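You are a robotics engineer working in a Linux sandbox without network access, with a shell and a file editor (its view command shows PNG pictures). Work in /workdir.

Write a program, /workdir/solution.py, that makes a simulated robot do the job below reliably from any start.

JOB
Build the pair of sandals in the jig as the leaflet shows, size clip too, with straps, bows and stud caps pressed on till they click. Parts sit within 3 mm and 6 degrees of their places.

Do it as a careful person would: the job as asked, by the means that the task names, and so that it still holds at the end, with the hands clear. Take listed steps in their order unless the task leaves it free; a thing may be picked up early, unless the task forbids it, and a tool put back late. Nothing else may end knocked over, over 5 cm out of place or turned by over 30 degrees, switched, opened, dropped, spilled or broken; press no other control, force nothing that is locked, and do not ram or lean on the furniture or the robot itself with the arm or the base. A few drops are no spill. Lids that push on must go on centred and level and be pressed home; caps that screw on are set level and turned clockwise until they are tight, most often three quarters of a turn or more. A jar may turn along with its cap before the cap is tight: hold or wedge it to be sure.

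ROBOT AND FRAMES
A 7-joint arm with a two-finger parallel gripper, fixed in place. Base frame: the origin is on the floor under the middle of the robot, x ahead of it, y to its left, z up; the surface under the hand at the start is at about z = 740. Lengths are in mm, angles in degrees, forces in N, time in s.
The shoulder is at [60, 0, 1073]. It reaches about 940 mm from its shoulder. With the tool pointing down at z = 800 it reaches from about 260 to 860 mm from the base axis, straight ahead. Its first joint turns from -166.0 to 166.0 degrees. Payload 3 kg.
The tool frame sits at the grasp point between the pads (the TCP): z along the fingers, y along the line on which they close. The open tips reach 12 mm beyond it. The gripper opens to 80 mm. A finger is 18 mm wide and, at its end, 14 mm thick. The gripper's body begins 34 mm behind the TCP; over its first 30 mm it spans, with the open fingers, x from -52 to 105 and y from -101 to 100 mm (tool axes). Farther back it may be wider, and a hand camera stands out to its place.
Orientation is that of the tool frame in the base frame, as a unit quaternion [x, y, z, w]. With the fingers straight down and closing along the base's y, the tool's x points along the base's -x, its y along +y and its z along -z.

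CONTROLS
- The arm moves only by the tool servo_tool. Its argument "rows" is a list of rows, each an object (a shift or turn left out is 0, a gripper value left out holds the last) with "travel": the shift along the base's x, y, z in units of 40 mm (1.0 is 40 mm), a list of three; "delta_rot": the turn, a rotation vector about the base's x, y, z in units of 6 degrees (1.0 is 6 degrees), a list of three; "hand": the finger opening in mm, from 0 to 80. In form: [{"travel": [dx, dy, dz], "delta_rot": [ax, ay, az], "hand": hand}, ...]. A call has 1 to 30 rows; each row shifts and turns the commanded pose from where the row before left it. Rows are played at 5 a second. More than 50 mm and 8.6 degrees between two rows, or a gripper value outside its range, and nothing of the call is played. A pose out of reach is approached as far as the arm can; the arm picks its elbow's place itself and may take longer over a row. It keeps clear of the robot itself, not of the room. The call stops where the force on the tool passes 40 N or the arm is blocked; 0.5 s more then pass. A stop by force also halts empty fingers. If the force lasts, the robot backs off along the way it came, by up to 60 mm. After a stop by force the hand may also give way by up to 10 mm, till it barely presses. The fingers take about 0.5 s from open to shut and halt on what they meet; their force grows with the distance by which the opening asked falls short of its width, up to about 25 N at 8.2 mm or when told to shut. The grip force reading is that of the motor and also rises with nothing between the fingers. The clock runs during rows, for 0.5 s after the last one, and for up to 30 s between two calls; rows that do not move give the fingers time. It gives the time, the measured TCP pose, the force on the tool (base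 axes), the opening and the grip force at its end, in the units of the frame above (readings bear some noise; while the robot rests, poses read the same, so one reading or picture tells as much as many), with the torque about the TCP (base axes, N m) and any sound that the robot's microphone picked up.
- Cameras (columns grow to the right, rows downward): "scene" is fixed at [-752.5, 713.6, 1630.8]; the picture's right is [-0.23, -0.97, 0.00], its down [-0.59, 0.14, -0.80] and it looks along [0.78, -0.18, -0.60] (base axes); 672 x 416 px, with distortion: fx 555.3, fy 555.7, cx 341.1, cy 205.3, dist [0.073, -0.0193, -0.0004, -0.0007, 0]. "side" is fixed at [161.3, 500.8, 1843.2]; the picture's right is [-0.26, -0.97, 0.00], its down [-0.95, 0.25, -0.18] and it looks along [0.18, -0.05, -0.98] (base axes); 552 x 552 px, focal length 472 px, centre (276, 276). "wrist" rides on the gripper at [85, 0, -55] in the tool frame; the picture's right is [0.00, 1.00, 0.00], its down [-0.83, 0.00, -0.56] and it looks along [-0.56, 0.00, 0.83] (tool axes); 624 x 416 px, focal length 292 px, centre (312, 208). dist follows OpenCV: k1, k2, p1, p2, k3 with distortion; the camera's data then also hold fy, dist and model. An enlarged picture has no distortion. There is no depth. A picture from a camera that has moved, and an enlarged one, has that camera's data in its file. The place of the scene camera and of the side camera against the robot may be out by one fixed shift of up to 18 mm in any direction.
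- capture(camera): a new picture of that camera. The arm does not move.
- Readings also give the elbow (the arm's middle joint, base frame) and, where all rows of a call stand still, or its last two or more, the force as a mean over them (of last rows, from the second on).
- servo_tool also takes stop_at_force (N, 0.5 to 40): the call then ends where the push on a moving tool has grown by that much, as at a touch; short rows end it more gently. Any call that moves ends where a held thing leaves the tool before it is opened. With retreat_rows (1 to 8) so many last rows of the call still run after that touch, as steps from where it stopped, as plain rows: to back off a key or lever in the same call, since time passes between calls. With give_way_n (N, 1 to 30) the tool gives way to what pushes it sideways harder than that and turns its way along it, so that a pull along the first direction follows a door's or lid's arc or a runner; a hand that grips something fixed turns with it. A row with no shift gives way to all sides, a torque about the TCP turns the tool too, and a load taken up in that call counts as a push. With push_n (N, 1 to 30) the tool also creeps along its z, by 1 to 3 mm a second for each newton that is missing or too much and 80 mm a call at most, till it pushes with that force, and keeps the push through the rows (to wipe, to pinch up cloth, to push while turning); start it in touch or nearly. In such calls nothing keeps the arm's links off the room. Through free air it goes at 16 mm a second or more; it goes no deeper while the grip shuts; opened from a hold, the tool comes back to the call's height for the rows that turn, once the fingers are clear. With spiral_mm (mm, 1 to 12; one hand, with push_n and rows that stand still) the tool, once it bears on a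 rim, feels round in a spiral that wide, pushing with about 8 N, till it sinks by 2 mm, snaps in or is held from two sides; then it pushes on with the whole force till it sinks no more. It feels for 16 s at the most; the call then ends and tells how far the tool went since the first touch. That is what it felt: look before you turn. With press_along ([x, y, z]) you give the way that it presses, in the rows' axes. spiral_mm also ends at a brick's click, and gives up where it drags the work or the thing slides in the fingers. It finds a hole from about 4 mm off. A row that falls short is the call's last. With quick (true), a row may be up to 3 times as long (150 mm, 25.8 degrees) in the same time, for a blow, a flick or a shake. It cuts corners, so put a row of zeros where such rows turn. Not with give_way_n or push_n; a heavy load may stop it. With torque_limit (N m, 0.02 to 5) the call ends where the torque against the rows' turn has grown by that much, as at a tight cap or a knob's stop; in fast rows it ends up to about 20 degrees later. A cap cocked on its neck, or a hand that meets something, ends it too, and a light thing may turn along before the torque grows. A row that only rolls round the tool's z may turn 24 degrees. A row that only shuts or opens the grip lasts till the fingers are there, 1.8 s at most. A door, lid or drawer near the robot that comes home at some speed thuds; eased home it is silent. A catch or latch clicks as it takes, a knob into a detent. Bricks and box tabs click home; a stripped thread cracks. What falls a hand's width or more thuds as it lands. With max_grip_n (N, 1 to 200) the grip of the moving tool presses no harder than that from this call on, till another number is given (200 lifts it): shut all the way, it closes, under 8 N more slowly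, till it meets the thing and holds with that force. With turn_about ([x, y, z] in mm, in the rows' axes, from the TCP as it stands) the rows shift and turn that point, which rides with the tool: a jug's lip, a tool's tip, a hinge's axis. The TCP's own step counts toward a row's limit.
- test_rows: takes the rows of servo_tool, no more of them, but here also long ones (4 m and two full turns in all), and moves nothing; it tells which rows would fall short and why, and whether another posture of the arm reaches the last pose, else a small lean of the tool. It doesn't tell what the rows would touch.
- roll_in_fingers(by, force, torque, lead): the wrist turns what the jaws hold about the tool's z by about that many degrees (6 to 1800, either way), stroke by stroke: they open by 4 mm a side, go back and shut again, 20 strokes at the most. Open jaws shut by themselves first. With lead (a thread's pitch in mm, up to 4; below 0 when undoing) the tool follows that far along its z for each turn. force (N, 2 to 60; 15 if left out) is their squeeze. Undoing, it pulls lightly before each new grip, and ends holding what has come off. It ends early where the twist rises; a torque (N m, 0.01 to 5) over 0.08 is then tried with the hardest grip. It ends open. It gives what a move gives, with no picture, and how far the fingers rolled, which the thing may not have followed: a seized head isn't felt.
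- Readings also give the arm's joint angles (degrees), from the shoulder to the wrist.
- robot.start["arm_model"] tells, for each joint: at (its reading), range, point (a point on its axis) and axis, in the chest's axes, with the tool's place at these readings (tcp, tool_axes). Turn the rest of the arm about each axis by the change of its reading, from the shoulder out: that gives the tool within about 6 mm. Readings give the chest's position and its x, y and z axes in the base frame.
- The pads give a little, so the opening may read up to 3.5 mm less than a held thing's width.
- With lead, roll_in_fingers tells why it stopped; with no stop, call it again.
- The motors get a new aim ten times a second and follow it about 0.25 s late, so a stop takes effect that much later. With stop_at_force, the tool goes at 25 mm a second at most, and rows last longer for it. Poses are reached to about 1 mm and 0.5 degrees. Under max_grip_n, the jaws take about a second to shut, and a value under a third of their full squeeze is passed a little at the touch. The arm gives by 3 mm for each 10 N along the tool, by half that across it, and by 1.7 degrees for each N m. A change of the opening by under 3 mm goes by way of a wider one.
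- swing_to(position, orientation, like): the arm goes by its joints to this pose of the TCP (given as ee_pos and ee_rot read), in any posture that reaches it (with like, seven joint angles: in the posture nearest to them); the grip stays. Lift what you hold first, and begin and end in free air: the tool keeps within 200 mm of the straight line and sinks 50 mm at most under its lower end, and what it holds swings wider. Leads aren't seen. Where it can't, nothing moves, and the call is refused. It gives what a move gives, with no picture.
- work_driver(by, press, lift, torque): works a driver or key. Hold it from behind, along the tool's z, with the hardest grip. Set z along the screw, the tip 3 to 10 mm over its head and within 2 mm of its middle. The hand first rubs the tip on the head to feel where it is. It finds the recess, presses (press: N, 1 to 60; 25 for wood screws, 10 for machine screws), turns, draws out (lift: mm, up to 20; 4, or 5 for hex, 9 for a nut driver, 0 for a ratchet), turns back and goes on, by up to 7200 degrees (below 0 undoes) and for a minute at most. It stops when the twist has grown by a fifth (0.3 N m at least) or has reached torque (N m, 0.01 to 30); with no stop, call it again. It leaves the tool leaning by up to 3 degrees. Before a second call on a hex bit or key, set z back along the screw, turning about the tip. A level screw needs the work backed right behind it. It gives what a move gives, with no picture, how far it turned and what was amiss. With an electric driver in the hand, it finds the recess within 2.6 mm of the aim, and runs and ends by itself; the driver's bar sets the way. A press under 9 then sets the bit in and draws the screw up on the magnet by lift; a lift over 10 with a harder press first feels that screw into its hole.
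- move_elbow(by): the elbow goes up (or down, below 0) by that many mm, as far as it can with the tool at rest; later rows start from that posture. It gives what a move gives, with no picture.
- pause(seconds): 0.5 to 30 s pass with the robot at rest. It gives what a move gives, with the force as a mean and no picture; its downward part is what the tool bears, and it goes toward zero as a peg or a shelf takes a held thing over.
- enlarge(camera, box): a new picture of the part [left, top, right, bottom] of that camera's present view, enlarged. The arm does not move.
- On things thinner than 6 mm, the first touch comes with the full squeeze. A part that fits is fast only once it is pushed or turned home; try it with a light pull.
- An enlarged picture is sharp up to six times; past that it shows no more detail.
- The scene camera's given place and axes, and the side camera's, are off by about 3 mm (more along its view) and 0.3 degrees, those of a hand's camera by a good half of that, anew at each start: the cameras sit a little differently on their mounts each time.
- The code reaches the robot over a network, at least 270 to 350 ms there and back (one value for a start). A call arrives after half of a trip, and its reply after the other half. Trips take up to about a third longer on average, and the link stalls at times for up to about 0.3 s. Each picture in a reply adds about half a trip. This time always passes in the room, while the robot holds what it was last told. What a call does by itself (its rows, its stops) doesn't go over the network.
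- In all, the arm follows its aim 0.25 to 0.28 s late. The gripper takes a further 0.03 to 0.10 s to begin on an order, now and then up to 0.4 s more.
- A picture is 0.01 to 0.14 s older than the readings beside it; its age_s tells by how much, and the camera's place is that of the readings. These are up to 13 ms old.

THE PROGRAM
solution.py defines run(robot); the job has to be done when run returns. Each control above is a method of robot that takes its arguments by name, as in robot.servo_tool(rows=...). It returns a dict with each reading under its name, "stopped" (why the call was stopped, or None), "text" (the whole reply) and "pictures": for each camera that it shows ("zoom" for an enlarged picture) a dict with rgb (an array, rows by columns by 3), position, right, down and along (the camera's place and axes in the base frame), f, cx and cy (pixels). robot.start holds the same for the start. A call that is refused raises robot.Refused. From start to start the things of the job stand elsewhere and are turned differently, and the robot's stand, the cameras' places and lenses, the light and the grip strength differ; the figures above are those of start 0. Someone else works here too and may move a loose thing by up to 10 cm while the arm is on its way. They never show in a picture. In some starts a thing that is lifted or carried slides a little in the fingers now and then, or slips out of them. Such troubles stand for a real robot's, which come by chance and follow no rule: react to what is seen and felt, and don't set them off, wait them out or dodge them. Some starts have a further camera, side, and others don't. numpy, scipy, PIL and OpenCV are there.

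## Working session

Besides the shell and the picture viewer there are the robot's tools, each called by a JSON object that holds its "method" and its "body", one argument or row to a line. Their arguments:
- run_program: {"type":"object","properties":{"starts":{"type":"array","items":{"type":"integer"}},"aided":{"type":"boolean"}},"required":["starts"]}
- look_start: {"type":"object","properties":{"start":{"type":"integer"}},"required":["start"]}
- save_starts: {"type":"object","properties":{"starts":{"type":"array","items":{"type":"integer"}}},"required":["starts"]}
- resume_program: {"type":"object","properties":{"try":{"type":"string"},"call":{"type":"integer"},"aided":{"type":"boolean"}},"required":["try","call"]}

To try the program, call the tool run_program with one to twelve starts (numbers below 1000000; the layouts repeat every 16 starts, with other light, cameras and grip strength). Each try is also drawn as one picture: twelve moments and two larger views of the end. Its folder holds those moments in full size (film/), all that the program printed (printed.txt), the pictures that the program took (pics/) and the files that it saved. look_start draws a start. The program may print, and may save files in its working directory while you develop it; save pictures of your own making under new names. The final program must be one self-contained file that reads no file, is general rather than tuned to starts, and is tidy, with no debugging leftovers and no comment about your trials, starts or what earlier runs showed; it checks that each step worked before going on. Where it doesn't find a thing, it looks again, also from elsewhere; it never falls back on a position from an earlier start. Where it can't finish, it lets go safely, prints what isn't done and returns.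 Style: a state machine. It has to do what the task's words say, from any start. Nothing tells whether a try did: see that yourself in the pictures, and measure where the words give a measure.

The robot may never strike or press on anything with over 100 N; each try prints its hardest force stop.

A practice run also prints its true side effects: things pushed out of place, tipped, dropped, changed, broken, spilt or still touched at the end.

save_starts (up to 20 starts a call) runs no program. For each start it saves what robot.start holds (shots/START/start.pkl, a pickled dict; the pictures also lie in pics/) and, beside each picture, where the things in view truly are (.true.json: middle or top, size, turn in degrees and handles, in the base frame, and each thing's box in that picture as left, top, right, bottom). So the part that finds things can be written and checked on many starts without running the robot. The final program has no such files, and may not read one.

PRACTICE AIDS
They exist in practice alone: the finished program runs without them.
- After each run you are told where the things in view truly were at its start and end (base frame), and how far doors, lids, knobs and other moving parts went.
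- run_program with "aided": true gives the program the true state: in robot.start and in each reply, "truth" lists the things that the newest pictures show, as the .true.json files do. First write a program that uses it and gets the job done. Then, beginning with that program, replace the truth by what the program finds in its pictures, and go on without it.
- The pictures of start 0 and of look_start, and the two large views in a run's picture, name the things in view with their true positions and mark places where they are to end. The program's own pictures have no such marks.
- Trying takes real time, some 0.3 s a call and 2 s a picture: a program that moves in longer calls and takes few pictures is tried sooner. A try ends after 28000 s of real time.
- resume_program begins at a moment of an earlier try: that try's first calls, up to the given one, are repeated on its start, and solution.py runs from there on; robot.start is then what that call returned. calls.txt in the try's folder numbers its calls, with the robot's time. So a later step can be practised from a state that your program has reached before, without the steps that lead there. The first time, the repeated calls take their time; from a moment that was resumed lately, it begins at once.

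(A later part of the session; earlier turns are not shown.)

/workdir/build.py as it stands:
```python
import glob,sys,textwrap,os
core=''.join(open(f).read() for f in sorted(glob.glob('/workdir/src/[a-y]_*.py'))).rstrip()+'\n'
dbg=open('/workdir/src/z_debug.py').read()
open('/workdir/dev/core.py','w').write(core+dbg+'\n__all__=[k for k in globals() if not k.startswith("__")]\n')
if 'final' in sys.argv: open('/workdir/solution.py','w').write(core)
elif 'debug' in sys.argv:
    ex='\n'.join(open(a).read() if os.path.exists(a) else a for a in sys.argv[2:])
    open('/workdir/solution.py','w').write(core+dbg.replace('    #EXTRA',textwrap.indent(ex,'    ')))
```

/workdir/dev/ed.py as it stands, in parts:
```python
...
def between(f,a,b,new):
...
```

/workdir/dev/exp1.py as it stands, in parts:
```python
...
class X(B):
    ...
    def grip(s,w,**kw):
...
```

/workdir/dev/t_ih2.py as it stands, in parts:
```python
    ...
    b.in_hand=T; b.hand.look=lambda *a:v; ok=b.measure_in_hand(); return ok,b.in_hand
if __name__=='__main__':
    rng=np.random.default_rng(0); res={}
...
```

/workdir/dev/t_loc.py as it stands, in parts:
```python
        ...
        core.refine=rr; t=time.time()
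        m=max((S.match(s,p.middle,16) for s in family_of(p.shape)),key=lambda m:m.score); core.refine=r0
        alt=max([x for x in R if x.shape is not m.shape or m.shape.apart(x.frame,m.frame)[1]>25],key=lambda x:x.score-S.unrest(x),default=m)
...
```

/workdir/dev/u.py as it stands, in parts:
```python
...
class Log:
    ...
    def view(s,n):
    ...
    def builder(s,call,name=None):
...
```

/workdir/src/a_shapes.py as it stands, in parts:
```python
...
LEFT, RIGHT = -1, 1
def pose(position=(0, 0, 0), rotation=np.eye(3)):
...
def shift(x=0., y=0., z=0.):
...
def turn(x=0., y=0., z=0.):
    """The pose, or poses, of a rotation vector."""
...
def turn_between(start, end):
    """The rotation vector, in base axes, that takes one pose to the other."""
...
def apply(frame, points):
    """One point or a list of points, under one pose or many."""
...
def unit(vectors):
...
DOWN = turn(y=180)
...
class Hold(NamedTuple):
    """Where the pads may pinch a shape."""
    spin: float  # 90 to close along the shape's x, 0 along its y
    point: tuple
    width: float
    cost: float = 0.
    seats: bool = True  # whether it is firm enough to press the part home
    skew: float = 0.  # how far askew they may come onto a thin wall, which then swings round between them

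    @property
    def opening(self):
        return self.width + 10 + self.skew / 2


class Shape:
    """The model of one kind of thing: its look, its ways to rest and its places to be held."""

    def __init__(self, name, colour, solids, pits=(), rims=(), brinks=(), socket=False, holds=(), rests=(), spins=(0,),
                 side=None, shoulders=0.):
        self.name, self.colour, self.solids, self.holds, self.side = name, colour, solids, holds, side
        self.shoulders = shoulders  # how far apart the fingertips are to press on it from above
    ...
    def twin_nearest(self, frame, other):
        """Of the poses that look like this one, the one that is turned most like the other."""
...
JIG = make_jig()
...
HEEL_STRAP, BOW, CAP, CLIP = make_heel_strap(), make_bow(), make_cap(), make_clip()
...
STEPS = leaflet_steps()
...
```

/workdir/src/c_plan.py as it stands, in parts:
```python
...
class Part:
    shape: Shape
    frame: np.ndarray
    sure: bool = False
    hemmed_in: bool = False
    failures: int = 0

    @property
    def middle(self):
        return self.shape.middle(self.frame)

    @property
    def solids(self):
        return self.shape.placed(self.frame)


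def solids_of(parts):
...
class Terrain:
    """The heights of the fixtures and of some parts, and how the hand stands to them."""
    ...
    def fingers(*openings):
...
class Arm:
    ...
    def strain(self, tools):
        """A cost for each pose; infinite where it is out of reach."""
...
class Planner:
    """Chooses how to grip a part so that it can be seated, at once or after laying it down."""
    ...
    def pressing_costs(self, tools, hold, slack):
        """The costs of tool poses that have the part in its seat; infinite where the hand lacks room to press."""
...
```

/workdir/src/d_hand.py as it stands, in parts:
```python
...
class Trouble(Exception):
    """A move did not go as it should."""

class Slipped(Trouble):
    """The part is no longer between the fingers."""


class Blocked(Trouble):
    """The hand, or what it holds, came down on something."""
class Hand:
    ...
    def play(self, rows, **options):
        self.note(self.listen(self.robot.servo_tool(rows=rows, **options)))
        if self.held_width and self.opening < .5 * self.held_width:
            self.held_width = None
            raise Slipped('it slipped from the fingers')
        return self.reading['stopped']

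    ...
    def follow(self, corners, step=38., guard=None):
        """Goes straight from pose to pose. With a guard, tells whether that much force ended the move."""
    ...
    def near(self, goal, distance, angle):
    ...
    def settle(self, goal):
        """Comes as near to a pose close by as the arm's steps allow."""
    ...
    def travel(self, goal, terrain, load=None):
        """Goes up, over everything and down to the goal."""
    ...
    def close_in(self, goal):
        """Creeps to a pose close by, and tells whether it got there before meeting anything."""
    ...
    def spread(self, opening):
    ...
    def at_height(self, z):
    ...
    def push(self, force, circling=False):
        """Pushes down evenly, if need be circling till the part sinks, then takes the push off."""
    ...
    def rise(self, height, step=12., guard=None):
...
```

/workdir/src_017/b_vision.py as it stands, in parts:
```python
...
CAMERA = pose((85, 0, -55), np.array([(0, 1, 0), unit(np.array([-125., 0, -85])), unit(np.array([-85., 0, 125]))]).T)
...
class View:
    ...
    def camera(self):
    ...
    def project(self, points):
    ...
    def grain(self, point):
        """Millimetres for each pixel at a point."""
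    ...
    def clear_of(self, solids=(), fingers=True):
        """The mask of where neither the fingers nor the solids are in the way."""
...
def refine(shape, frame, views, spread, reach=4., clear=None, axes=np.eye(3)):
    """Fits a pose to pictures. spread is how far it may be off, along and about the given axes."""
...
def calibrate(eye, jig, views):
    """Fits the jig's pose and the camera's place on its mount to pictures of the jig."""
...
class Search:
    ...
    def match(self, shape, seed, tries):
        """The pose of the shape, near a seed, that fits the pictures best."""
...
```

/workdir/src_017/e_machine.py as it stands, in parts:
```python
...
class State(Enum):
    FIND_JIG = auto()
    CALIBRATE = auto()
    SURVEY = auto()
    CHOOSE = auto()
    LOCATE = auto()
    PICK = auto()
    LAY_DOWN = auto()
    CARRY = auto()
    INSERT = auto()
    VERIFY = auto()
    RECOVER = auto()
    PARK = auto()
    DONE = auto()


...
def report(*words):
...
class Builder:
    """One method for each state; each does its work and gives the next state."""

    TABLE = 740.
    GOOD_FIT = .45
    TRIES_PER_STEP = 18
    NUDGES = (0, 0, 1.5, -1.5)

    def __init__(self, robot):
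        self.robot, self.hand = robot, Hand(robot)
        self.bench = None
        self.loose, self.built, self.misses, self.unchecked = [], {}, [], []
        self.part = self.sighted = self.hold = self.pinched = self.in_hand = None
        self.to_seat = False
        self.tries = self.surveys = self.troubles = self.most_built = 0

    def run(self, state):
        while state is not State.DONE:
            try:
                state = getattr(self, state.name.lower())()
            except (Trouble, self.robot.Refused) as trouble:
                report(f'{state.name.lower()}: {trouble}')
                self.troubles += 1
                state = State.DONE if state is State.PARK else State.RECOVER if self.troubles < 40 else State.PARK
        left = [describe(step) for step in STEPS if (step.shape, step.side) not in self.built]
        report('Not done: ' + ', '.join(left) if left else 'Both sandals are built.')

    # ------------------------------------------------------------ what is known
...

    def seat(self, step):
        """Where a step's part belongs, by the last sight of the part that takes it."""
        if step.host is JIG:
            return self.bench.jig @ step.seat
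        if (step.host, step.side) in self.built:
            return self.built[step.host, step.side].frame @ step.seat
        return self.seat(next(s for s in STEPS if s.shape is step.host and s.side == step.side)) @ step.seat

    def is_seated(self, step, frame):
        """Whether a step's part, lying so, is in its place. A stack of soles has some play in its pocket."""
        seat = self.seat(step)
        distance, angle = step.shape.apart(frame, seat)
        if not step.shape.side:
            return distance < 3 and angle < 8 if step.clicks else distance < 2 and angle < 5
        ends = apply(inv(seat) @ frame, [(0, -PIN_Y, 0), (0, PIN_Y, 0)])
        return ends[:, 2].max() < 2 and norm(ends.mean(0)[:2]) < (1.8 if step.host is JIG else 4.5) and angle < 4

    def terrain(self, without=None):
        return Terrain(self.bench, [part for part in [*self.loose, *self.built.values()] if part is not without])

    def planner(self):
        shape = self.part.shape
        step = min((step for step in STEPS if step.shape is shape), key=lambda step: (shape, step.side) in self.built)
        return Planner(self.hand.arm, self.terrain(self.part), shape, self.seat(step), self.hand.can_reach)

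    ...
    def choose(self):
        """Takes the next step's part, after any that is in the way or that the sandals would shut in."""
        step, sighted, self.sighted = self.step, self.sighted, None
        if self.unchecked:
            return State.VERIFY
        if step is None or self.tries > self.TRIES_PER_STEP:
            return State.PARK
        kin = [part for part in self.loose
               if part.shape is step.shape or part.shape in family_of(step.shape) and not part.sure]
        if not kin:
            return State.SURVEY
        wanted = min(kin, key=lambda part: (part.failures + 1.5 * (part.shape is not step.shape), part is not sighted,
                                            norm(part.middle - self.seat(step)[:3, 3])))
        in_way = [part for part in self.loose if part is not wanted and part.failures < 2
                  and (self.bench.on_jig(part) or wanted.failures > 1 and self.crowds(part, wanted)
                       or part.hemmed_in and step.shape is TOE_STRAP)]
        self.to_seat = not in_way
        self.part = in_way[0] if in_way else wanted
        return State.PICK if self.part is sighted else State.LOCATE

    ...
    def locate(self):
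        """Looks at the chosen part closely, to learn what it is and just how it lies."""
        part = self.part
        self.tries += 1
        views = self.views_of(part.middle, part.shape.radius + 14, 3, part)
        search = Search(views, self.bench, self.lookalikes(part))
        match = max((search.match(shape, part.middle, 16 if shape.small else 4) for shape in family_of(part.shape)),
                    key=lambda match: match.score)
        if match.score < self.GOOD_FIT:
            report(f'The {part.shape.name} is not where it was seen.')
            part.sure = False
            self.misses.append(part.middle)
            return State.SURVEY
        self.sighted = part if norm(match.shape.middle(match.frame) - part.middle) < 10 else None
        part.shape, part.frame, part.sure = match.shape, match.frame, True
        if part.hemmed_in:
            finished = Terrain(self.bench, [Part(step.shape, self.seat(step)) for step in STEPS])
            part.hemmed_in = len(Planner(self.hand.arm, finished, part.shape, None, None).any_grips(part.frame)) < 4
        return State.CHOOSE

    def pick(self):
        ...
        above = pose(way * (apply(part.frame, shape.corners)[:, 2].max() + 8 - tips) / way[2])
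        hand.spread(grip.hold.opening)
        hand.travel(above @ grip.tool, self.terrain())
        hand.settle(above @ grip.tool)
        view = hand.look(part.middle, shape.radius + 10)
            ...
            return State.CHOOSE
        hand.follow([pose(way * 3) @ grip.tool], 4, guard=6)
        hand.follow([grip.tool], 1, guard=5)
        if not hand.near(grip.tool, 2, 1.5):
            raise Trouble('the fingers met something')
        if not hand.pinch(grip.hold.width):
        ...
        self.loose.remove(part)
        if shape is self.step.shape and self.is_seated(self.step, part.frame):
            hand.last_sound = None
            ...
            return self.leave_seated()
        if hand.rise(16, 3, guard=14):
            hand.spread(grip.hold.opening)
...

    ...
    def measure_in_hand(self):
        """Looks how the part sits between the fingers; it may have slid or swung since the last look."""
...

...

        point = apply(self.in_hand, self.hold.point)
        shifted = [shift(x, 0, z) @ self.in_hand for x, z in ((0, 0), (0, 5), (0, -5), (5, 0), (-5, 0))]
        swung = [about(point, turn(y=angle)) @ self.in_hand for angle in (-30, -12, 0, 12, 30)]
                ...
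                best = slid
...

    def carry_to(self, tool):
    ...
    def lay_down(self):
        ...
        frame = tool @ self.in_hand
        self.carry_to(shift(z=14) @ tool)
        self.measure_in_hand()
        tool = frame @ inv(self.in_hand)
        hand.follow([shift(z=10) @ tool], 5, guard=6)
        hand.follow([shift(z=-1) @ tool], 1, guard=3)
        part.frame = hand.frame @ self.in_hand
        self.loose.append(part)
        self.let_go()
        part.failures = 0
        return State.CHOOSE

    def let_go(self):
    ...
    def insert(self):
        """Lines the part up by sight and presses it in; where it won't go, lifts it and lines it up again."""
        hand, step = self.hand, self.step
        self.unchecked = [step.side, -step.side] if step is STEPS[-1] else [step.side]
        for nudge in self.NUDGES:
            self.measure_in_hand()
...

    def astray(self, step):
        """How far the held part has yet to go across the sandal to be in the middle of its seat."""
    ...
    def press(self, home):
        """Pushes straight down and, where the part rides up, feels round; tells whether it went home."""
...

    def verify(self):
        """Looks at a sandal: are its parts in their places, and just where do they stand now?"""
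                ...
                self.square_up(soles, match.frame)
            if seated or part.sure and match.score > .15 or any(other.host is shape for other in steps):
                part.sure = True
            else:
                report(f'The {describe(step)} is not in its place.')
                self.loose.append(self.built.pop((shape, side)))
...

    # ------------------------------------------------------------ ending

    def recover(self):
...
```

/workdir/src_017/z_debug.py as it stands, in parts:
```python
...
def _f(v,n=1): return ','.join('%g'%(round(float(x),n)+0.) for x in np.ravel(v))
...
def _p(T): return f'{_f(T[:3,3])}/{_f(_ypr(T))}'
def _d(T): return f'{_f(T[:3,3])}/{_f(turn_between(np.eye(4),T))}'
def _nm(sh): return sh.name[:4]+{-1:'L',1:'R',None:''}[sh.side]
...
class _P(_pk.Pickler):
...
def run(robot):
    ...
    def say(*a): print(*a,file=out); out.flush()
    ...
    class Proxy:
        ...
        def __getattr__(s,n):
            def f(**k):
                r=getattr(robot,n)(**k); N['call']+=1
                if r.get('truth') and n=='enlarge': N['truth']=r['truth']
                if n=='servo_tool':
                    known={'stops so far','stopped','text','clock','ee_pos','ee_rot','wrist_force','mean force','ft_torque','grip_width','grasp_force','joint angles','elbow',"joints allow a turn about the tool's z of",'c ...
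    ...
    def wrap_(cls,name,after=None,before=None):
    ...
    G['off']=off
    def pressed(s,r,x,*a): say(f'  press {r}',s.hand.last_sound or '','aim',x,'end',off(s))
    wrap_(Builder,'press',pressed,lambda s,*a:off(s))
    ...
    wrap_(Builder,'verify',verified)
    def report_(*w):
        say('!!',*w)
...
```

```bash
cd /workdir && cat > /tmp/e2.py <<'E'
import sys; sys.path.insert(0,'dev'); from ed import *
sub('d','''class Slipped(Trouble):
    """The part is no longer between the fingers."""


''','')
sub('d',"raise Slipped('it slipped from the fingers')","raise Trouble('the part slipped from the fingers')")
sub('e','''    VERIFY = auto()
''','''    VERIFY = auto()
    PRESS_AGAIN = auto()
''')
sub('e',"NUDGES = (0, 0, 1.5, -1.5)","NUDGES = ((0, 0, 0), (0, 0, 0), (0, 1.5, 0), (0, -1.5, 0), (1.5, 0, 0), (-1.5, 0, 0))")
sub('e',"self.tries = self.surveys = self.troubles = self.most_built = 0","self.tries = self.surveys = self.troubles = self.most_built = self.unheard = 0")
sub('e','''        report('Not done: ' + ', '.join(left) if left else 'Both sandals are built.')
''','''        if self.unheard + self.clicks_owed > 0:
            left.append('a part that came loose and did not click again')
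        report('Not done: ' + ', '.join(left) if left else 'Both sandals are built.')
''')
sub('e','''    def seat(self, step):''','''    @property
    def clicking(self):
        """The steps done so far whose parts click home."""
        return [step for step in STEPS if step.clicks and (step.shape, step.side) in self.built]

    @property
    def clicks_owed(self):
        """How many of the parts that stand in their places are, by ear, not fast."""
        return len(self.clicking) - self.hand.snaps + self.hand.pops - self.unheard

    def seat(self, step):''')
sub('e','''        return ends[:, 2].max() < 2 and norm(ends.mean(0)[:2]) < (1.8 if step.host is JIG else 4.5) and angle < 4
''','''        level = ends[:, 2].max() < 2 and np.ptp(ends[:, 2]) < 1.1
        return level and norm(ends.mean(0)[:2]) < (2.2 if step.host is JIG else 4.5) and angle < 4
''')
sub('e','''        return Terrain(self.bench, [part for part in [*self.loose, *self.built.values()] if part is not without])
''','''        parts = [part for part in [*self.loose, *self.built.values()] if part is not without]
        return Terrain(self.bench, self.hand.arm, parts)
''')
sub('e',"Planner(self.hand.arm, self.terrain(self.part), shape,","Planner(self.terrain(self.part), shape,")
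sub('e',"Terrain(self.bench, [Part(step.shape, self.seat(step)) for step in STEPS])","Terrain(self.bench, self.hand.arm, [Part(step.shape, self.seat(step)) for step in STEPS])")
sub('e',"Planner(self.hand.arm, finished,","Planner(finished,")
sub('e','''        if step is None or self.tries''','''        if self.clicks_owed > 0:
            return State.PRESS_AGAIN
        if step is None or self.tries''')
sub('e','''        in_way = [part for part in self.loose if part is not wanted''','''        if wanted is sighted and self.is_seated(step, wanted.frame) and wanted.failures < 2:
            self.loose.remove(wanted)
            return self.count_in(wanted, clicked=False)
        in_way = [part for part in self.loose if part is not wanted''')
sub('e',"16 if shape.small else 4","36 if shape.small else 4")
sub('e','''        hand.follow([pose(way * 3) @ grip.tool], 4, guard=6)
        hand.follow([grip.tool], 1, guard=5)
        if not hand.near(grip.tool, 2, 1.5):
''','''        if hand.follow([pose(way * 3) @ grip.tool], 4, guard=6) or not hand.close_in(grip.tool):
''')
between('e','''        if shape is self.step.shape and self.is_seated''','''        if hand.rise(16''','')
between('e','''        shifted = [shift(x, 0, z)''','''        swung = ''','''        sight = unit((point - CAMERA[:3, 3]) * (1, 0, 1))
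        ways = [np.cross(sight, (0, 1, 0))] + [sight] * (not shape.small)
        shifted = [self.in_hand] + [pose(length * way) @ self.in_hand for way in ways for length in (-4, 4)]
''')
sub('e','''        self.carry_to(shift(z=14) @ tool)
        self.measure_in_hand()
        tool = frame @ inv(self.in_hand)
        hand.follow([shift(z=10) @ tool], 5, guard=6)
        hand.follow([shift(z=-1) @ tool], 1, guard=3)
''','''        try:
            self.carry_to(shift(z=14) @ tool)
            self.measure_in_hand()
            tool = frame @ inv(self.in_hand)
            hand.follow([shift(z=10) @ tool], 5, guard=6)
            hand.follow([shift(z=-1) @ tool], 1, guard=3)
        except Blocked:
            hand.follow([shift(z=-15) @ hand.frame], 1, guard=3)
''')
between('e','''        hand, step = self.hand, self.step
        self.unchecked = [step.side, -step.side]''','''    def astray''','''        hand, step, planner = self.hand, self.step, self.planner()
        seat, self.unchecked = self.seat(step), [step.side]
        for nudge in self.NUDGES:
            self.measure_in_hand()
            tool = step.shape.twin_nearest(seat @ pose(nudge), hand.frame @ self.in_hand) @ inv(self.in_hand)
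            if np.isinf(planner.pressing_costs(tool[None], self.hold, 2)[0]):
                break
            hand.settle(shift(z=step.depth + 4) @ tool)
            if self.press(tool[2, 3]):
                if step.shape is CLIP:
                    hand.settle(pose(seat[:3, 0] * self.astray(step)) @ hand.frame)
                self.part.frame = hand.frame @ self.in_hand
                following = self.count_in(self.part, step.clicks)
                self.let_go()
                return following
            hand.follow([hand.at_height(tool[2, 3] + step.depth + 8)], 3, guard=14)
        return State.LAY_DOWN

''')
between('e','''        hand, step = self.hand, self.step

        def is_home():''','''    def verify(self):''','''        hand, step, snaps = self.hand, self.step, self.hand.snaps
        touch, force = (6, 10) if step.shape.side else (2.4, 6) if step.shape.small else (3, 8)

        def is_home():
            return hand.snaps > snaps if step.clicks else hand.frame[2, 3] < home + .45 * min(step.depth, 4)

        hand.follow([hand.at_height(home - 4)], 1, guard=touch)
        if not is_home() and hand.frame[2, 3] > home + 1.5 and step.shape is not CLIP:
            hand.push(force - 2, circling=True)
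        if not is_home() and hand.frame[2, 3] < home + .7 * step.depth:
            hand.push(force)
        return is_home()

    def count_in(self, part, clicked):
        """Takes the present step for done, till a look at the sandal says otherwise."""
        step = self.step
        self.built[step.shape, step.side], part.clicked = part, clicked
        self.unchecked = [step.side, -step.side] if step is STEPS[-1] else [step.side]
        return State.VERIFY

''')
sub('e','''            if seated or part.sure and match.score > .15 or any(other.host is shape for other in steps):
                part.sure = True
            else:
                report(''','''            if not (seated or part.clicked and match.score > .15 or any(other.host is shape for other in steps)):
                report(''')
sub('e','''    # ------------------------------------------------------------ ending
''','''    def press_again(self):
        """Presses on one part after another with the fingertips, till all that were loose have clicked."""
        hand = self.hand
        parts = sorted((self.built[step.shape, step.side] for step in self.clicking),
                       key=lambda part: (part.clicked, norm((part.middle - hand.frame[:3, 3])[:2]) + 50 * part.shape.small))
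        for part in parts * 2:
            if self.clicks_owed > 0:
                self.press_on(part)
        if self.clicks_owed > 0:
            report('A part does not click.')
            for step in self.clicking:
                if not self.built[step.shape, step.side].clicked:
                    self.loose.append(self.built.pop((step.shape, step.side)))
                    self.loose[-1].failures = 2
            self.unheard += max(self.clicks_owed, 0)
        self.unchecked = [LEFT, RIGHT]
        return State.VERIFY

    def press_on(self, part):
        hand, snaps = self.hand, self.hand.snaps
        tools = part.frame @ shift(z=part.shape.corners[:, 2].max() + 18) @ turn(z=np.array([0, 180])) @ DOWN
        tool = tools[hand.arm.strain(tools).argmin()]
        hand.spread(part.shape.shoulders)
        hand.travel(tool, self.terrain())
        hand.settle(tool)
        if hand.follow([shift(z=-20) @ hand.frame], 1, guard=2.4) and hand.snaps == snaps:
            hand.push(6)
        part.clicked |= hand.snaps > snaps
        hand.rise(30)

    # ------------------------------------------------------------ ending
''')
sub('c','''    sure: bool = False
''','''    sure: bool = False
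    clicked: bool = False
''')
sub('z',"say(f'  press {r}',s.hand.last_sound or '',","say(f'  press {r}',f'{s.hand.snaps}-{s.hand.pops}',")
sub('z',"    def report_(*w):","""    wrap_(Builder,'press_on',lambda s,r,x,p:say('  !! press_on',_nm(p.shape),_f(apply(inv(p.frame),s.hand.frame[:3,3])-(0,0,42)),f'{s.hand.snaps}-{s.hand.pops}'))
    def report_(*w):""")
sub('z',"if r.get('truth') and n=='enlarge': N['truth']=r['truth']","""if r.get('truth') and n=='enlarge': N['truth']=r['truth']
                if n!='servo_tool' and r.get('heard'): say('    !! heard in',n,r['heard'])""")
E
python3 /tmp/e2.py && python3 build.py && cd dev && sed -i 's/S.match(s,p.middle,16)/S.match(s,p.middle,36)/' t_loc.py && python3 t_loc.py 017_start23
```

```text
== 017_start23
v75 bow 0.68 tilt 0 lift -0.0 | alt bow 0.36 t180 | pink bow d -1.3,0.2,-0.7 tilt 0 0s
v78 size 0.64 tilt 0 lift -1.3 | alt size 0.57 t90 | size clip d 0.8,-0.9,0.9 tilt 0 1s
v81 stud 0.56 tilt 0 lift 0.4 | alt size 0.46 t90 | pink bow d -61.8,56,-1.4 tilt 0 2s
v138 bow 0.55 tilt 0 lift -1.7 | alt bow 0.23 t90 | pink bow d 0.2,0.9,1.1 tilt 0 0s
v146 bow 0.52 tilt 0 lift -0.9 | alt bow 0.27 t90 | pink bow d -0.6,1,0.2 tilt 0 0s
v154 stud 0.57 tilt 0 lift 0.5 | alt stud 0.45 t90 | heel strap d 39.8,91.1,41.5 tilt 0 2s
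v162 stud 0.55 tilt 0 lift 0.2 | alt stud 0.44 t97 | gold stud cap d -0.1,1.1,-0.1 tilt 0 2s
v170 size 0.50 tilt 0 lift -0.1 | alt size 0.51 t90 | size clip d 1.1,-0.2,-0.3 tilt 0 1s
v176 size 0.62 tilt 90 lift 0.7 | alt size 0.64 t92 | size clip d -0.1,0.1,0.5 tilt 0 1s
v182 size 0.53 tilt 0 lift -1.1 | alt size 0.56 t89 | size clip d -0.1,0.1,-0.3 tilt 90 1s
v186 stud 0.00 tilt 0 lift -739.8 | alt stud -1.00 t0 | size clip d 493.5,49.7,739.8 tilt 90 0s
v199 size 0.49 tilt 0 lift -1.4 | alt size 0.50 t100 | size clip d -0.1,0.1,0.1 tilt 90 1s
v214 size 0.59 tilt 0 lift -1.1 | alt size 0.57 t85 | size clip d 0,0.6,-0.3 tilt 90 1s
v238 size 0.51 tilt 90 lift -0.2 | alt size 0.56 t82 | size clip d -0.4,0.4,-0.6 tilt 90 2s
v241 size 0.47 tilt 90 lift 0.4 | alt size 0.49 t86 | size clip d 0.3,0.7,-1.3 tilt 90 1s
v244 size 0.59 tilt 90 lift 0.1 | alt size 0.59 t90 | size clip d -0.1,1.1,-1 tilt 90 1s
v247 size 0.59 tilt 90 lift -0.4 | alt size 0.58 t79 | size clip d -0.2,0.4,-0.4 tilt 90 1s
v250 size 0.52 tilt 90 lift 0.5 | alt size 0.51 t90 | size clip d 0.3,0.7,-1.4 tilt 90 1s
v253 size 0.60 tilt 90 lift -0.4 | alt size 0.58 t90 | size clip d -0.5,1,-0.4 tilt 90 1s
v256 size 0.59 tilt 90 lift 1.0 | alt size 0.54 t94 | size clip d 0,0.2,-1.8 tilt 90 1s
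v259 size 0.64 tilt 90 lift -0.6 | alt size 0.61 t90 | size clip d -0.5,0.9,-0.3 tilt 90 1s
v262 size 0.60 tilt 90 lift -0.5 | alt size 0.56 t90 | size clip d -0.6,1.1,-0.2 tilt 90 1s
v265 size 0.55 tilt 90 lift -0.2 | alt size 0.54 t93 | size clip d -0.2,0.5,-0.6 tilt 90 1s
v268 size 0.64 tilt 90 lift -0.8 | alt size 0.62 t90 | size clip d -0.3,1.1,0 tilt 90 1s
```

```bash
cd /workdir/dev && cat > clips.py <<'E'
from u import *
def cases(runs,names=('size clip',)):
    for run in runs:
        L=Log(run)
        for k,e in enumerate(L.states[:-1]):
            if e['name']!='LOCATE' or L.states[k+1]['view']-e['view']!=3: continue
            try: b=L.builder(e['call'],'LOCATE')
            except Exception as x: continue
            p=b.part
            if p.shape.name not in names or not L.raw[e['view']+2]['truth']: continue
            c=p.middle-e['offset']; tr=min(L.raw[e['view']+2]['truth'],key=lambda t:norm(t['centre']-c))
            if norm(tr['centre']-c)>15: tr=None
            yield run,L,e,b,tr
if __name__=='__main__':
    ims=[]
    for run,L,e,b,tr in cases(['017_start17','017_start18','017_start20','017_start23']):
        if tr is None or e['view']>215 or (run[-2:]!='23' and len(ims)>=12): continue
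        for i in range(3):
            v=L.view(e['view']+i); c=v.project(np.array(tr['centre'])+e['offset']); r=int(13/v.grain(np.array(tr['centre'])))
            im=cv2.getRectSubPix(v.rgb[...,::-1].copy(),(2*r,2*r),tuple(map(float,c))); im=cv2.resize(im,(200,200))
            cv2.putText(im,f"{run[-2:]} v{e['view']+i} t{tr['tilt']}",(2,14),0,.45,(0,0,255),1); ims.append(im)
    ims+=[ims[0]*0]*(-len(ims)%6)
    cv2.imwrite('../pics/a.png',np.vstack([np.hstack(ims[k:k+6]) for k in range(0,len(ims),6)]))
E
python3 clips.py
```

```text
(no output)
```

View /workdir/pics/a.png

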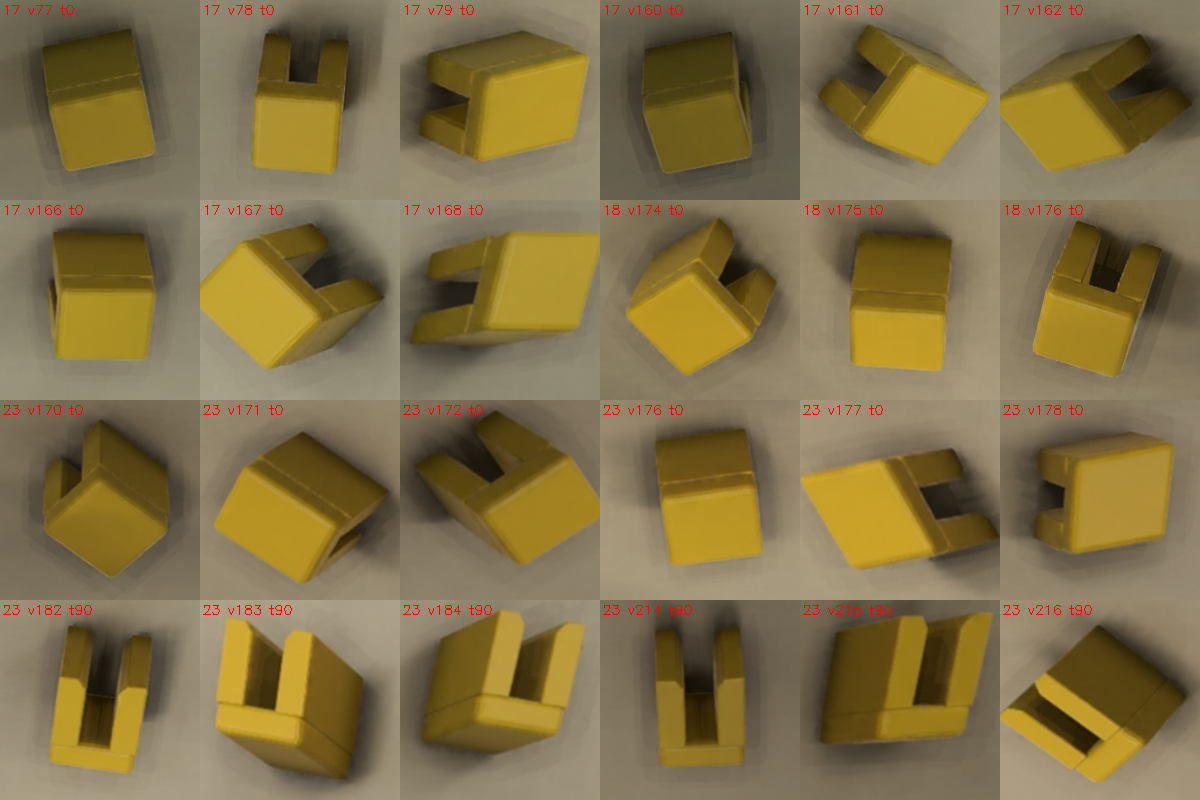

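```bash
cd /workdir/dev && cat > t_cal.py <<'E'
from u import *
for run in sys.argv[1:]:
    L=Log(run); e=[s for s in L.states if s['name']=='CALIBRATE'][0]; V=[L.view(e['view']+i) for i in range(8)]
    print(run,'mount',_d(L.eye.mount),'jig',_p(L.jig),'f',L.view(0).focal, 'offset',_f(L.states[-1]['offset']))
    o=[]
    for v in V:
        m0=refine(JIG,L.jig,[v],[.01]*6,1)
        m=refine(JIG,L.jig,[v],[3,3,3,.01,.01,1],2,axes=v.camera[:3,:3])
        o.append(f"{m0.score:.2f}>{m.score:.2f} {_f(v.camera[:3,:3].T@(m.frame[:3,3]-L.jig[:3,3]))}/{_f(turn_between(L.jig,m.frame)[2],2)}")
    print('  ',' | '.join(o))
E
python3 t_cal.py 017_start23 017_start30 017_start17 017_start20 017_start16
```

```text
017_start23 mount 0.7,0,1.6/-0.1,0,-0.6 jig 436.5,395.5,739.8/-44.4,-0.1,0 f 292.0 offset -1.4,-0.3,-0.5
   0.83>0.84 -0.2,-0.2,-0.1/0.02 | 0.81>0.82 0.1,-0.1,0/-0.01 | 0.79>0.80 -0.1,-0.1,-0.1/-0.01 | 0.79>0.80 0,0.1,0.3/0.01 | 0.78>0.79 -0.1,0.2,-0.1/0.01 | 0.81>0.81 0.1,0,0/0 | 0.81>0.81 0,0.1,-0.2/-0.03 | 0.80>0.80 0.1,0,-0.1/0.01
017_start30 mount -0.2,1.4,-0.6/0,-0.1,0.1 jig 227,537.8,740/-45.2,0,0 f 292.0 offset 0.9,0.4,-0.4
   0.80>0.81 0.1,0.1,-0.2/0.05 | 0.80>0.81 0,-0.1,0/-0.02 | 0.77>0.78 -0.1,0.1,-0.1/0.01 | 0.80>0.80 0,0,0/0 | 0.78>0.78 0,0,0/0.04 | 0.77>0.78 0.1,-0.1,0/-0.02 | 0.77>0.77 -0.1,0.1,-0.1/-0.02 | 0.77>0.77 0,0,-0.1/0
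017_start17 mount 0.2,-0.9,0.4/0,0.2,-0.1 jig 580.4,255.1,740.1/-44.9,0.1,0.1 f 292.0 offset 0.9,0.7,-0.5
   0.80>0.81 0,-0.1,0/-0.04 | 0.78>0.80 -0.1,0.2,-0.2/0 | 0.78>0.79 0,-0.1,-0.1/-0.02 | 0.78>0.80 0.1,-0.3,0.3/0.02 | 0.79>0.78 0.1,0.4,-0.1/0.02 | 0.77>0.78 -0.1,-0.1,0/-0.01 | 0.79>0.79 0,0,0/0.01 | 0.78>0.78 0,0,0.1/-0.02
017_start20 mount 0,-1.3,-3.5/0,0,-0.1 jig 474.2,500.7,739.7/-44.9,0,-0.1 f 292.0 offset 0,-1,-0.3
   0.83>0.84 -0.2,-0.1,-0.9/0.05 | 0.82>0.82 0,-0.1,0/-0.02 | 0.79>0.80 -0.2,-0.1,0.1/0.02 | 0.81>0.81 0,0,0.1/0.01 | 0.78>0.80 0.1,0.2,0.1/0 | 0.79>0.80 -0.1,0,-0.2/0.03 | 0.82>0.82 0,0,-0.1/-0.01 | 0.79>0.79 0.2,0,0.2/0
017_start16 mount -1.1,0.8,-2.8/0.1,0.2,-0.1 jig 296.7,465.2,740/-44.9,0,0 f 292.0 offset -0.2,-1.3,-0.5
   0.83>0.83 0,-0.1,0.3/0.02 | 0.82>0.82 0,0,0/0.01 | 0.80>0.80 -0.1,0,-0.1/-0.01 | 0.82>0.82 0,0,0/0.02 | 0.80>0.80 0.1,0.1,-0.1/-0.01 | 0.80>0.81 -0.1,0,-0.1/0 | 0.80>0.82 0,0.1,-0.2/0 | 0.79>0.79 0.1,0,0.1/0.01
```

```bash
cd /workdir/dev && cat > t_cal2.py <<'E'
from u import *
for run in sys.argv[1:]:
    L=Log(run); print(run)
    for e in [s for s in L.states if s['name']=='VERIFY'][:6]:
        o=[]; b=L.builder(e['call'],'VERIFY')
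        for i in range(2):
            v=L.view(e['view']+i); cl=[v.clear_of(solids_of(b.built.values()))]
            m0=refine(JIG,L.jig,[v],[.01]*6,1,cl)
            m=refine(JIG,L.jig,[v],[3,3,.1,.01,.01,1],3,cl,axes=v.camera[:3,:3])
            mv=[x for x in L.E if x['kind']=='move' and x['call']<=L.raw[e['view']+i]['call']][-1]
            o.append(f"v{e['view']+i} {m0.score:.2f}>{m.score:.2f} {_f((v.camera[:3,:3].T@(m.frame[:3,3]-L.jig[:3,3]))[:2])}/{_f(turn_between(L.jig,m.frame)[2],2)} q {_f(mv['read']['joint angles'],0)}")
        print('  ',' | '.join(o))
    e=[s for s in L.states if s['name']=='CALIBRATE'][0]
    for i in range(8):
        mv=[x for x in L.E if x['kind']=='move' and x['call']<=L.raw[e['view']+i]['call']][-1]; print('   cal',_f(mv['read']['joint angles'],0),end='')
    print()
E
python3 t_cal2.py 017_start23 017_start30 017_start17
```

```text
017_start23
   v27 0.72>0.85 0.3,0.7/0.09 q 26,5,31,137,-5,39,9 | v28 0.62>0.84 0,-0.8/-0.04 q 25,36,24,94,-25,68,-28
   v33 0.74>0.82 -0.4,0/0.1 q 14,3,31,137,-2,40,-5 | v34 0.39>0.91 0.2,2/0.04 q 37,28,27,104,-16,52,54
   v41 0.56>0.91 0.2,-1.3/0.06 q 8,10,26,133,-7,38,-2 | v42 0.58>0.96 -0.7,1/0.01 q 29,25,22,110,-13,47,51
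   v49 0.64>0.94 0.1,1.2/0.03 q 22,12,36,132,-11,39,16 | v50 0.59>0.92 -0.7,-0.8/0.03 q 12,28,33,110,-20,48,-30
   v57 0.59>0.92 0.2,-1.2/0.07 q 4,10,30,133,-8,38,-2 | v58 0.61>0.96 -0.7,0.7/0.01 q 26,26,25,110,-15,47,53
   v65 0.65>0.94 0,1.3/0.02 q 21,11,37,133,-11,39,15 | v66 0.49>0.92 -1.1,-0.9/0.05 q 12,29,34,109,-21,49,-30
   cal 35,43,20,55,-11,114,6   cal 32,7,15,125,4,51,69   cal 21,33,13,96,18,76,39   cal 25,2,21,133,0,45,0   cal 33,43,18,79,-11,90,7   cal 39,29,27,106,-42,75,-35   cal 15,7,31,126,-11,50,-73   cal 18,-15,34,152,-31,18,-116
017_start30
   v32 0.83>0.84 -0.1,-0.1/-0.01 q 66,8,5,130,-1,42,-5 | v33 0.74>0.90 0,-0.8/-0.07 q 83,32,4,93,-2,55,45
   v40 0.90>0.96 -0.1,-0.2/-0.06 q 69,8,7,134,-2,38,9 | v41 0.78>0.96 -0.2,0.5/0.02 q 56,23,4,112,-2,45,-42
   v48 0.77>0.96 -0.3,-0.4/0 q 75,14,9,125,-4,41,10 | v49 0.79>0.95 0.4,0.4/-0.01 q 61,30,9,100,-6,50,-40
   v56 0.92>0.95 0,-0.1/-0.06 q 68,8,8,134,-2,38,9 | v57 0.76>0.95 -0.1,0.5/0.01 q 55,23,6,112,-3,45,-42
   v64 0.88>0.96 0.1,-0.3/-0.02 q 74,14,10,126,-4,40,10 | v65 0.74>0.96 0.5,0.4/0 q 61,30,10,101,-7,50,-38
   v72 0.91>0.96 -0.2,-0.2/-0.03 q 68,8,8,134,-2,38,9 | v73 0.72>0.96 -0.3,0.6/0 q 53,23,8,112,-5,46,-40
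   cal 72,45,2,51,-1,115,1   cal 77,9,-3,122,7,51,66   cal 62,35,-4,91,26,80,34   cal 72,4,1,130,0,45,0   cal 73,46,0,72,0,92,0   cal 82,29,8,103,-34,72,-40   cal 62,9,11,122,-9,50,-75   cal 61,-10,16,149,-43,21,-107
017_start17
   v32 0.74>0.85 -0.1,-0.7/0.06 q 28,5,-4,134,1,41,-7 | v33 0.77>0.89 -0.2,0.4/0.08 q 41,28,-1,100,0,53,44
   v40 0.90>0.96 0.1,-0.2/0.08 q 34,16,-5,124,2,41,6 | v41 0.71>0.96 -0.3,-0.5/0 q 16,31,-3,98,2,51,-44
   v48 0.94>0.95 -0.1,0/0.03 q 37,11,1,130,-1,39,8 | v49 0.82>0.96 -0.3,-0.3/-0.01 q 21,26,2,107,-1,47,-42
   v56 0.91>0.96 0,-0.3/0.05 q 32,16,-4,123,1,41,6 | v57 0.80>0.96 0,-0.6/0.01 q 15,31,-1,99,1,50,-43
   v64 0.92>0.95 -0.2,-0.1/0.05 q 39,11,-1,130,0,39,7 | v65 0.73>0.96 -0.4,-0.4/0 q 23,26,0,106,0,47,-43
   v72 0.91>0.94 0,-0.2/0.09 q 28,15,1,123,0,41,7 | v73 0.89>0.96 0.1,-0.4/0.02 q 12,31,3,98,-2,50,-41
   cal 30,45,-7,50,4,115,-2   cal 44,12,-18,118,11,53,64   cal 22,38,-13,87,31,83,33   cal 35,7,-9,126,2,47,-1   cal 32,51,-9,64,6,96,-3   cal 44,31,-3,100,-29,71,-44   cal 27,11,-2,118,-6,51,-77   cal 28,-7,3,145,-46,23,-105
```

```bash
cd /workdir/dev && cat > t_cal3.py <<'E'
from u import *
def recal(L):
    e=[s for s in L.states if s['name']=='CALIBRATE'][0]; V=[L.view(e['view']+i) for i in range(8)]
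    for e in [s for s in L.states if s['name']=='VERIFY'][:3]:
        b=L.builder(e['call'],'VERIFY')
        for i in range(2):
            v=L.view(e['view']+i); v.layers['open']=v.clear_of(solids_of(b.built.values())); V.append(v)
    return calibrate(L.eye,L.jig,V),V
if __name__=='__main__':
  for run in sys.argv[1:]:
    L=Log(run); print(run,'mount',_d(L.eye.mount),'jig',_p(L.jig))
    jig,V=recal(L); print('   ->',_d(L.eye.mount),_p(jig),_f([refine(JIG,jig,[v],[.01]*6,1).score for v in V],2), [ (t['centre'],t['yaw']) for t in L.raw[0]['truth'] if 'jig' in t['name']])
E
python3 t_cal3.py 017_start23 017_start30 017_start17 017_start20 017_start16
```

```text
017_start23 mount 0.7,0,1.6/-0.1,0,-0.6 jig 436.5,395.5,739.8/-44.4,-0.1,0
   -> 1,-0.2,1.6/-0.1,-0.2,-0.1 436.5,395.6,739.8/-45,-0.1,0 0.81,0.81,0.78,0.79,0.78,0.81,0.8,0.8,0.85,0.82,0.73,0.9,0.92,0.95 []
017_start30 mount -0.2,1.4,-0.6/0,-0.1,0.1 jig 227,537.8,740/-45.2,0,0
   -> -0.4,1.2,-0.6/-0.1,0,-0.2 227,537.8,739.9/-45,0,0.1 0.8,0.8,0.77,0.8,0.78,0.77,0.76,0.77,0.83,0.89,0.95,0.95,0.87,0.93 []
017_start17 mount 0.2,-0.9,0.4/0,0.2,-0.1 jig 580.4,255.1,740.1/-44.9,0.1,0.1
   -> 0.3,-0.7,0.6/0,0.2,0.1 580.5,255.1,739.9/-45,-0.1,0.1 0.8,0.77,0.78,0.78,0.77,0.78,0.78,0.78,0.77,0.86,0.92,0.93,0.95,0.95 []
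017_start20 mount 0,-1.3,-3.5/0,0,-0.1 jig 474.2,500.7,739.7/-44.9,0,-0.1
   -> -0.5,-1,-3.4/0,0,0 474.2,500.7,739.5/-45,0,-0.2 0.82,0.81,0.78,0.81,0.78,0.78,0.81,0.79,0.87,0.9,0.89,0.91,0.93,0.91 []
017_start16 mount -1.1,0.8,-2.8/0.1,0.2,-0.1 jig 296.7,465.2,740/-44.9,0,0
   -> -1.1,0.9,-2.7/0.1,0.2,0.1 296.7,465.2,739.9/-45,0,0 0.83,0.82,0.8,0.81,0.8,0.8,0.81,0.79,0.83,0.86,0.94,0.92,0.92,0.96 []
```

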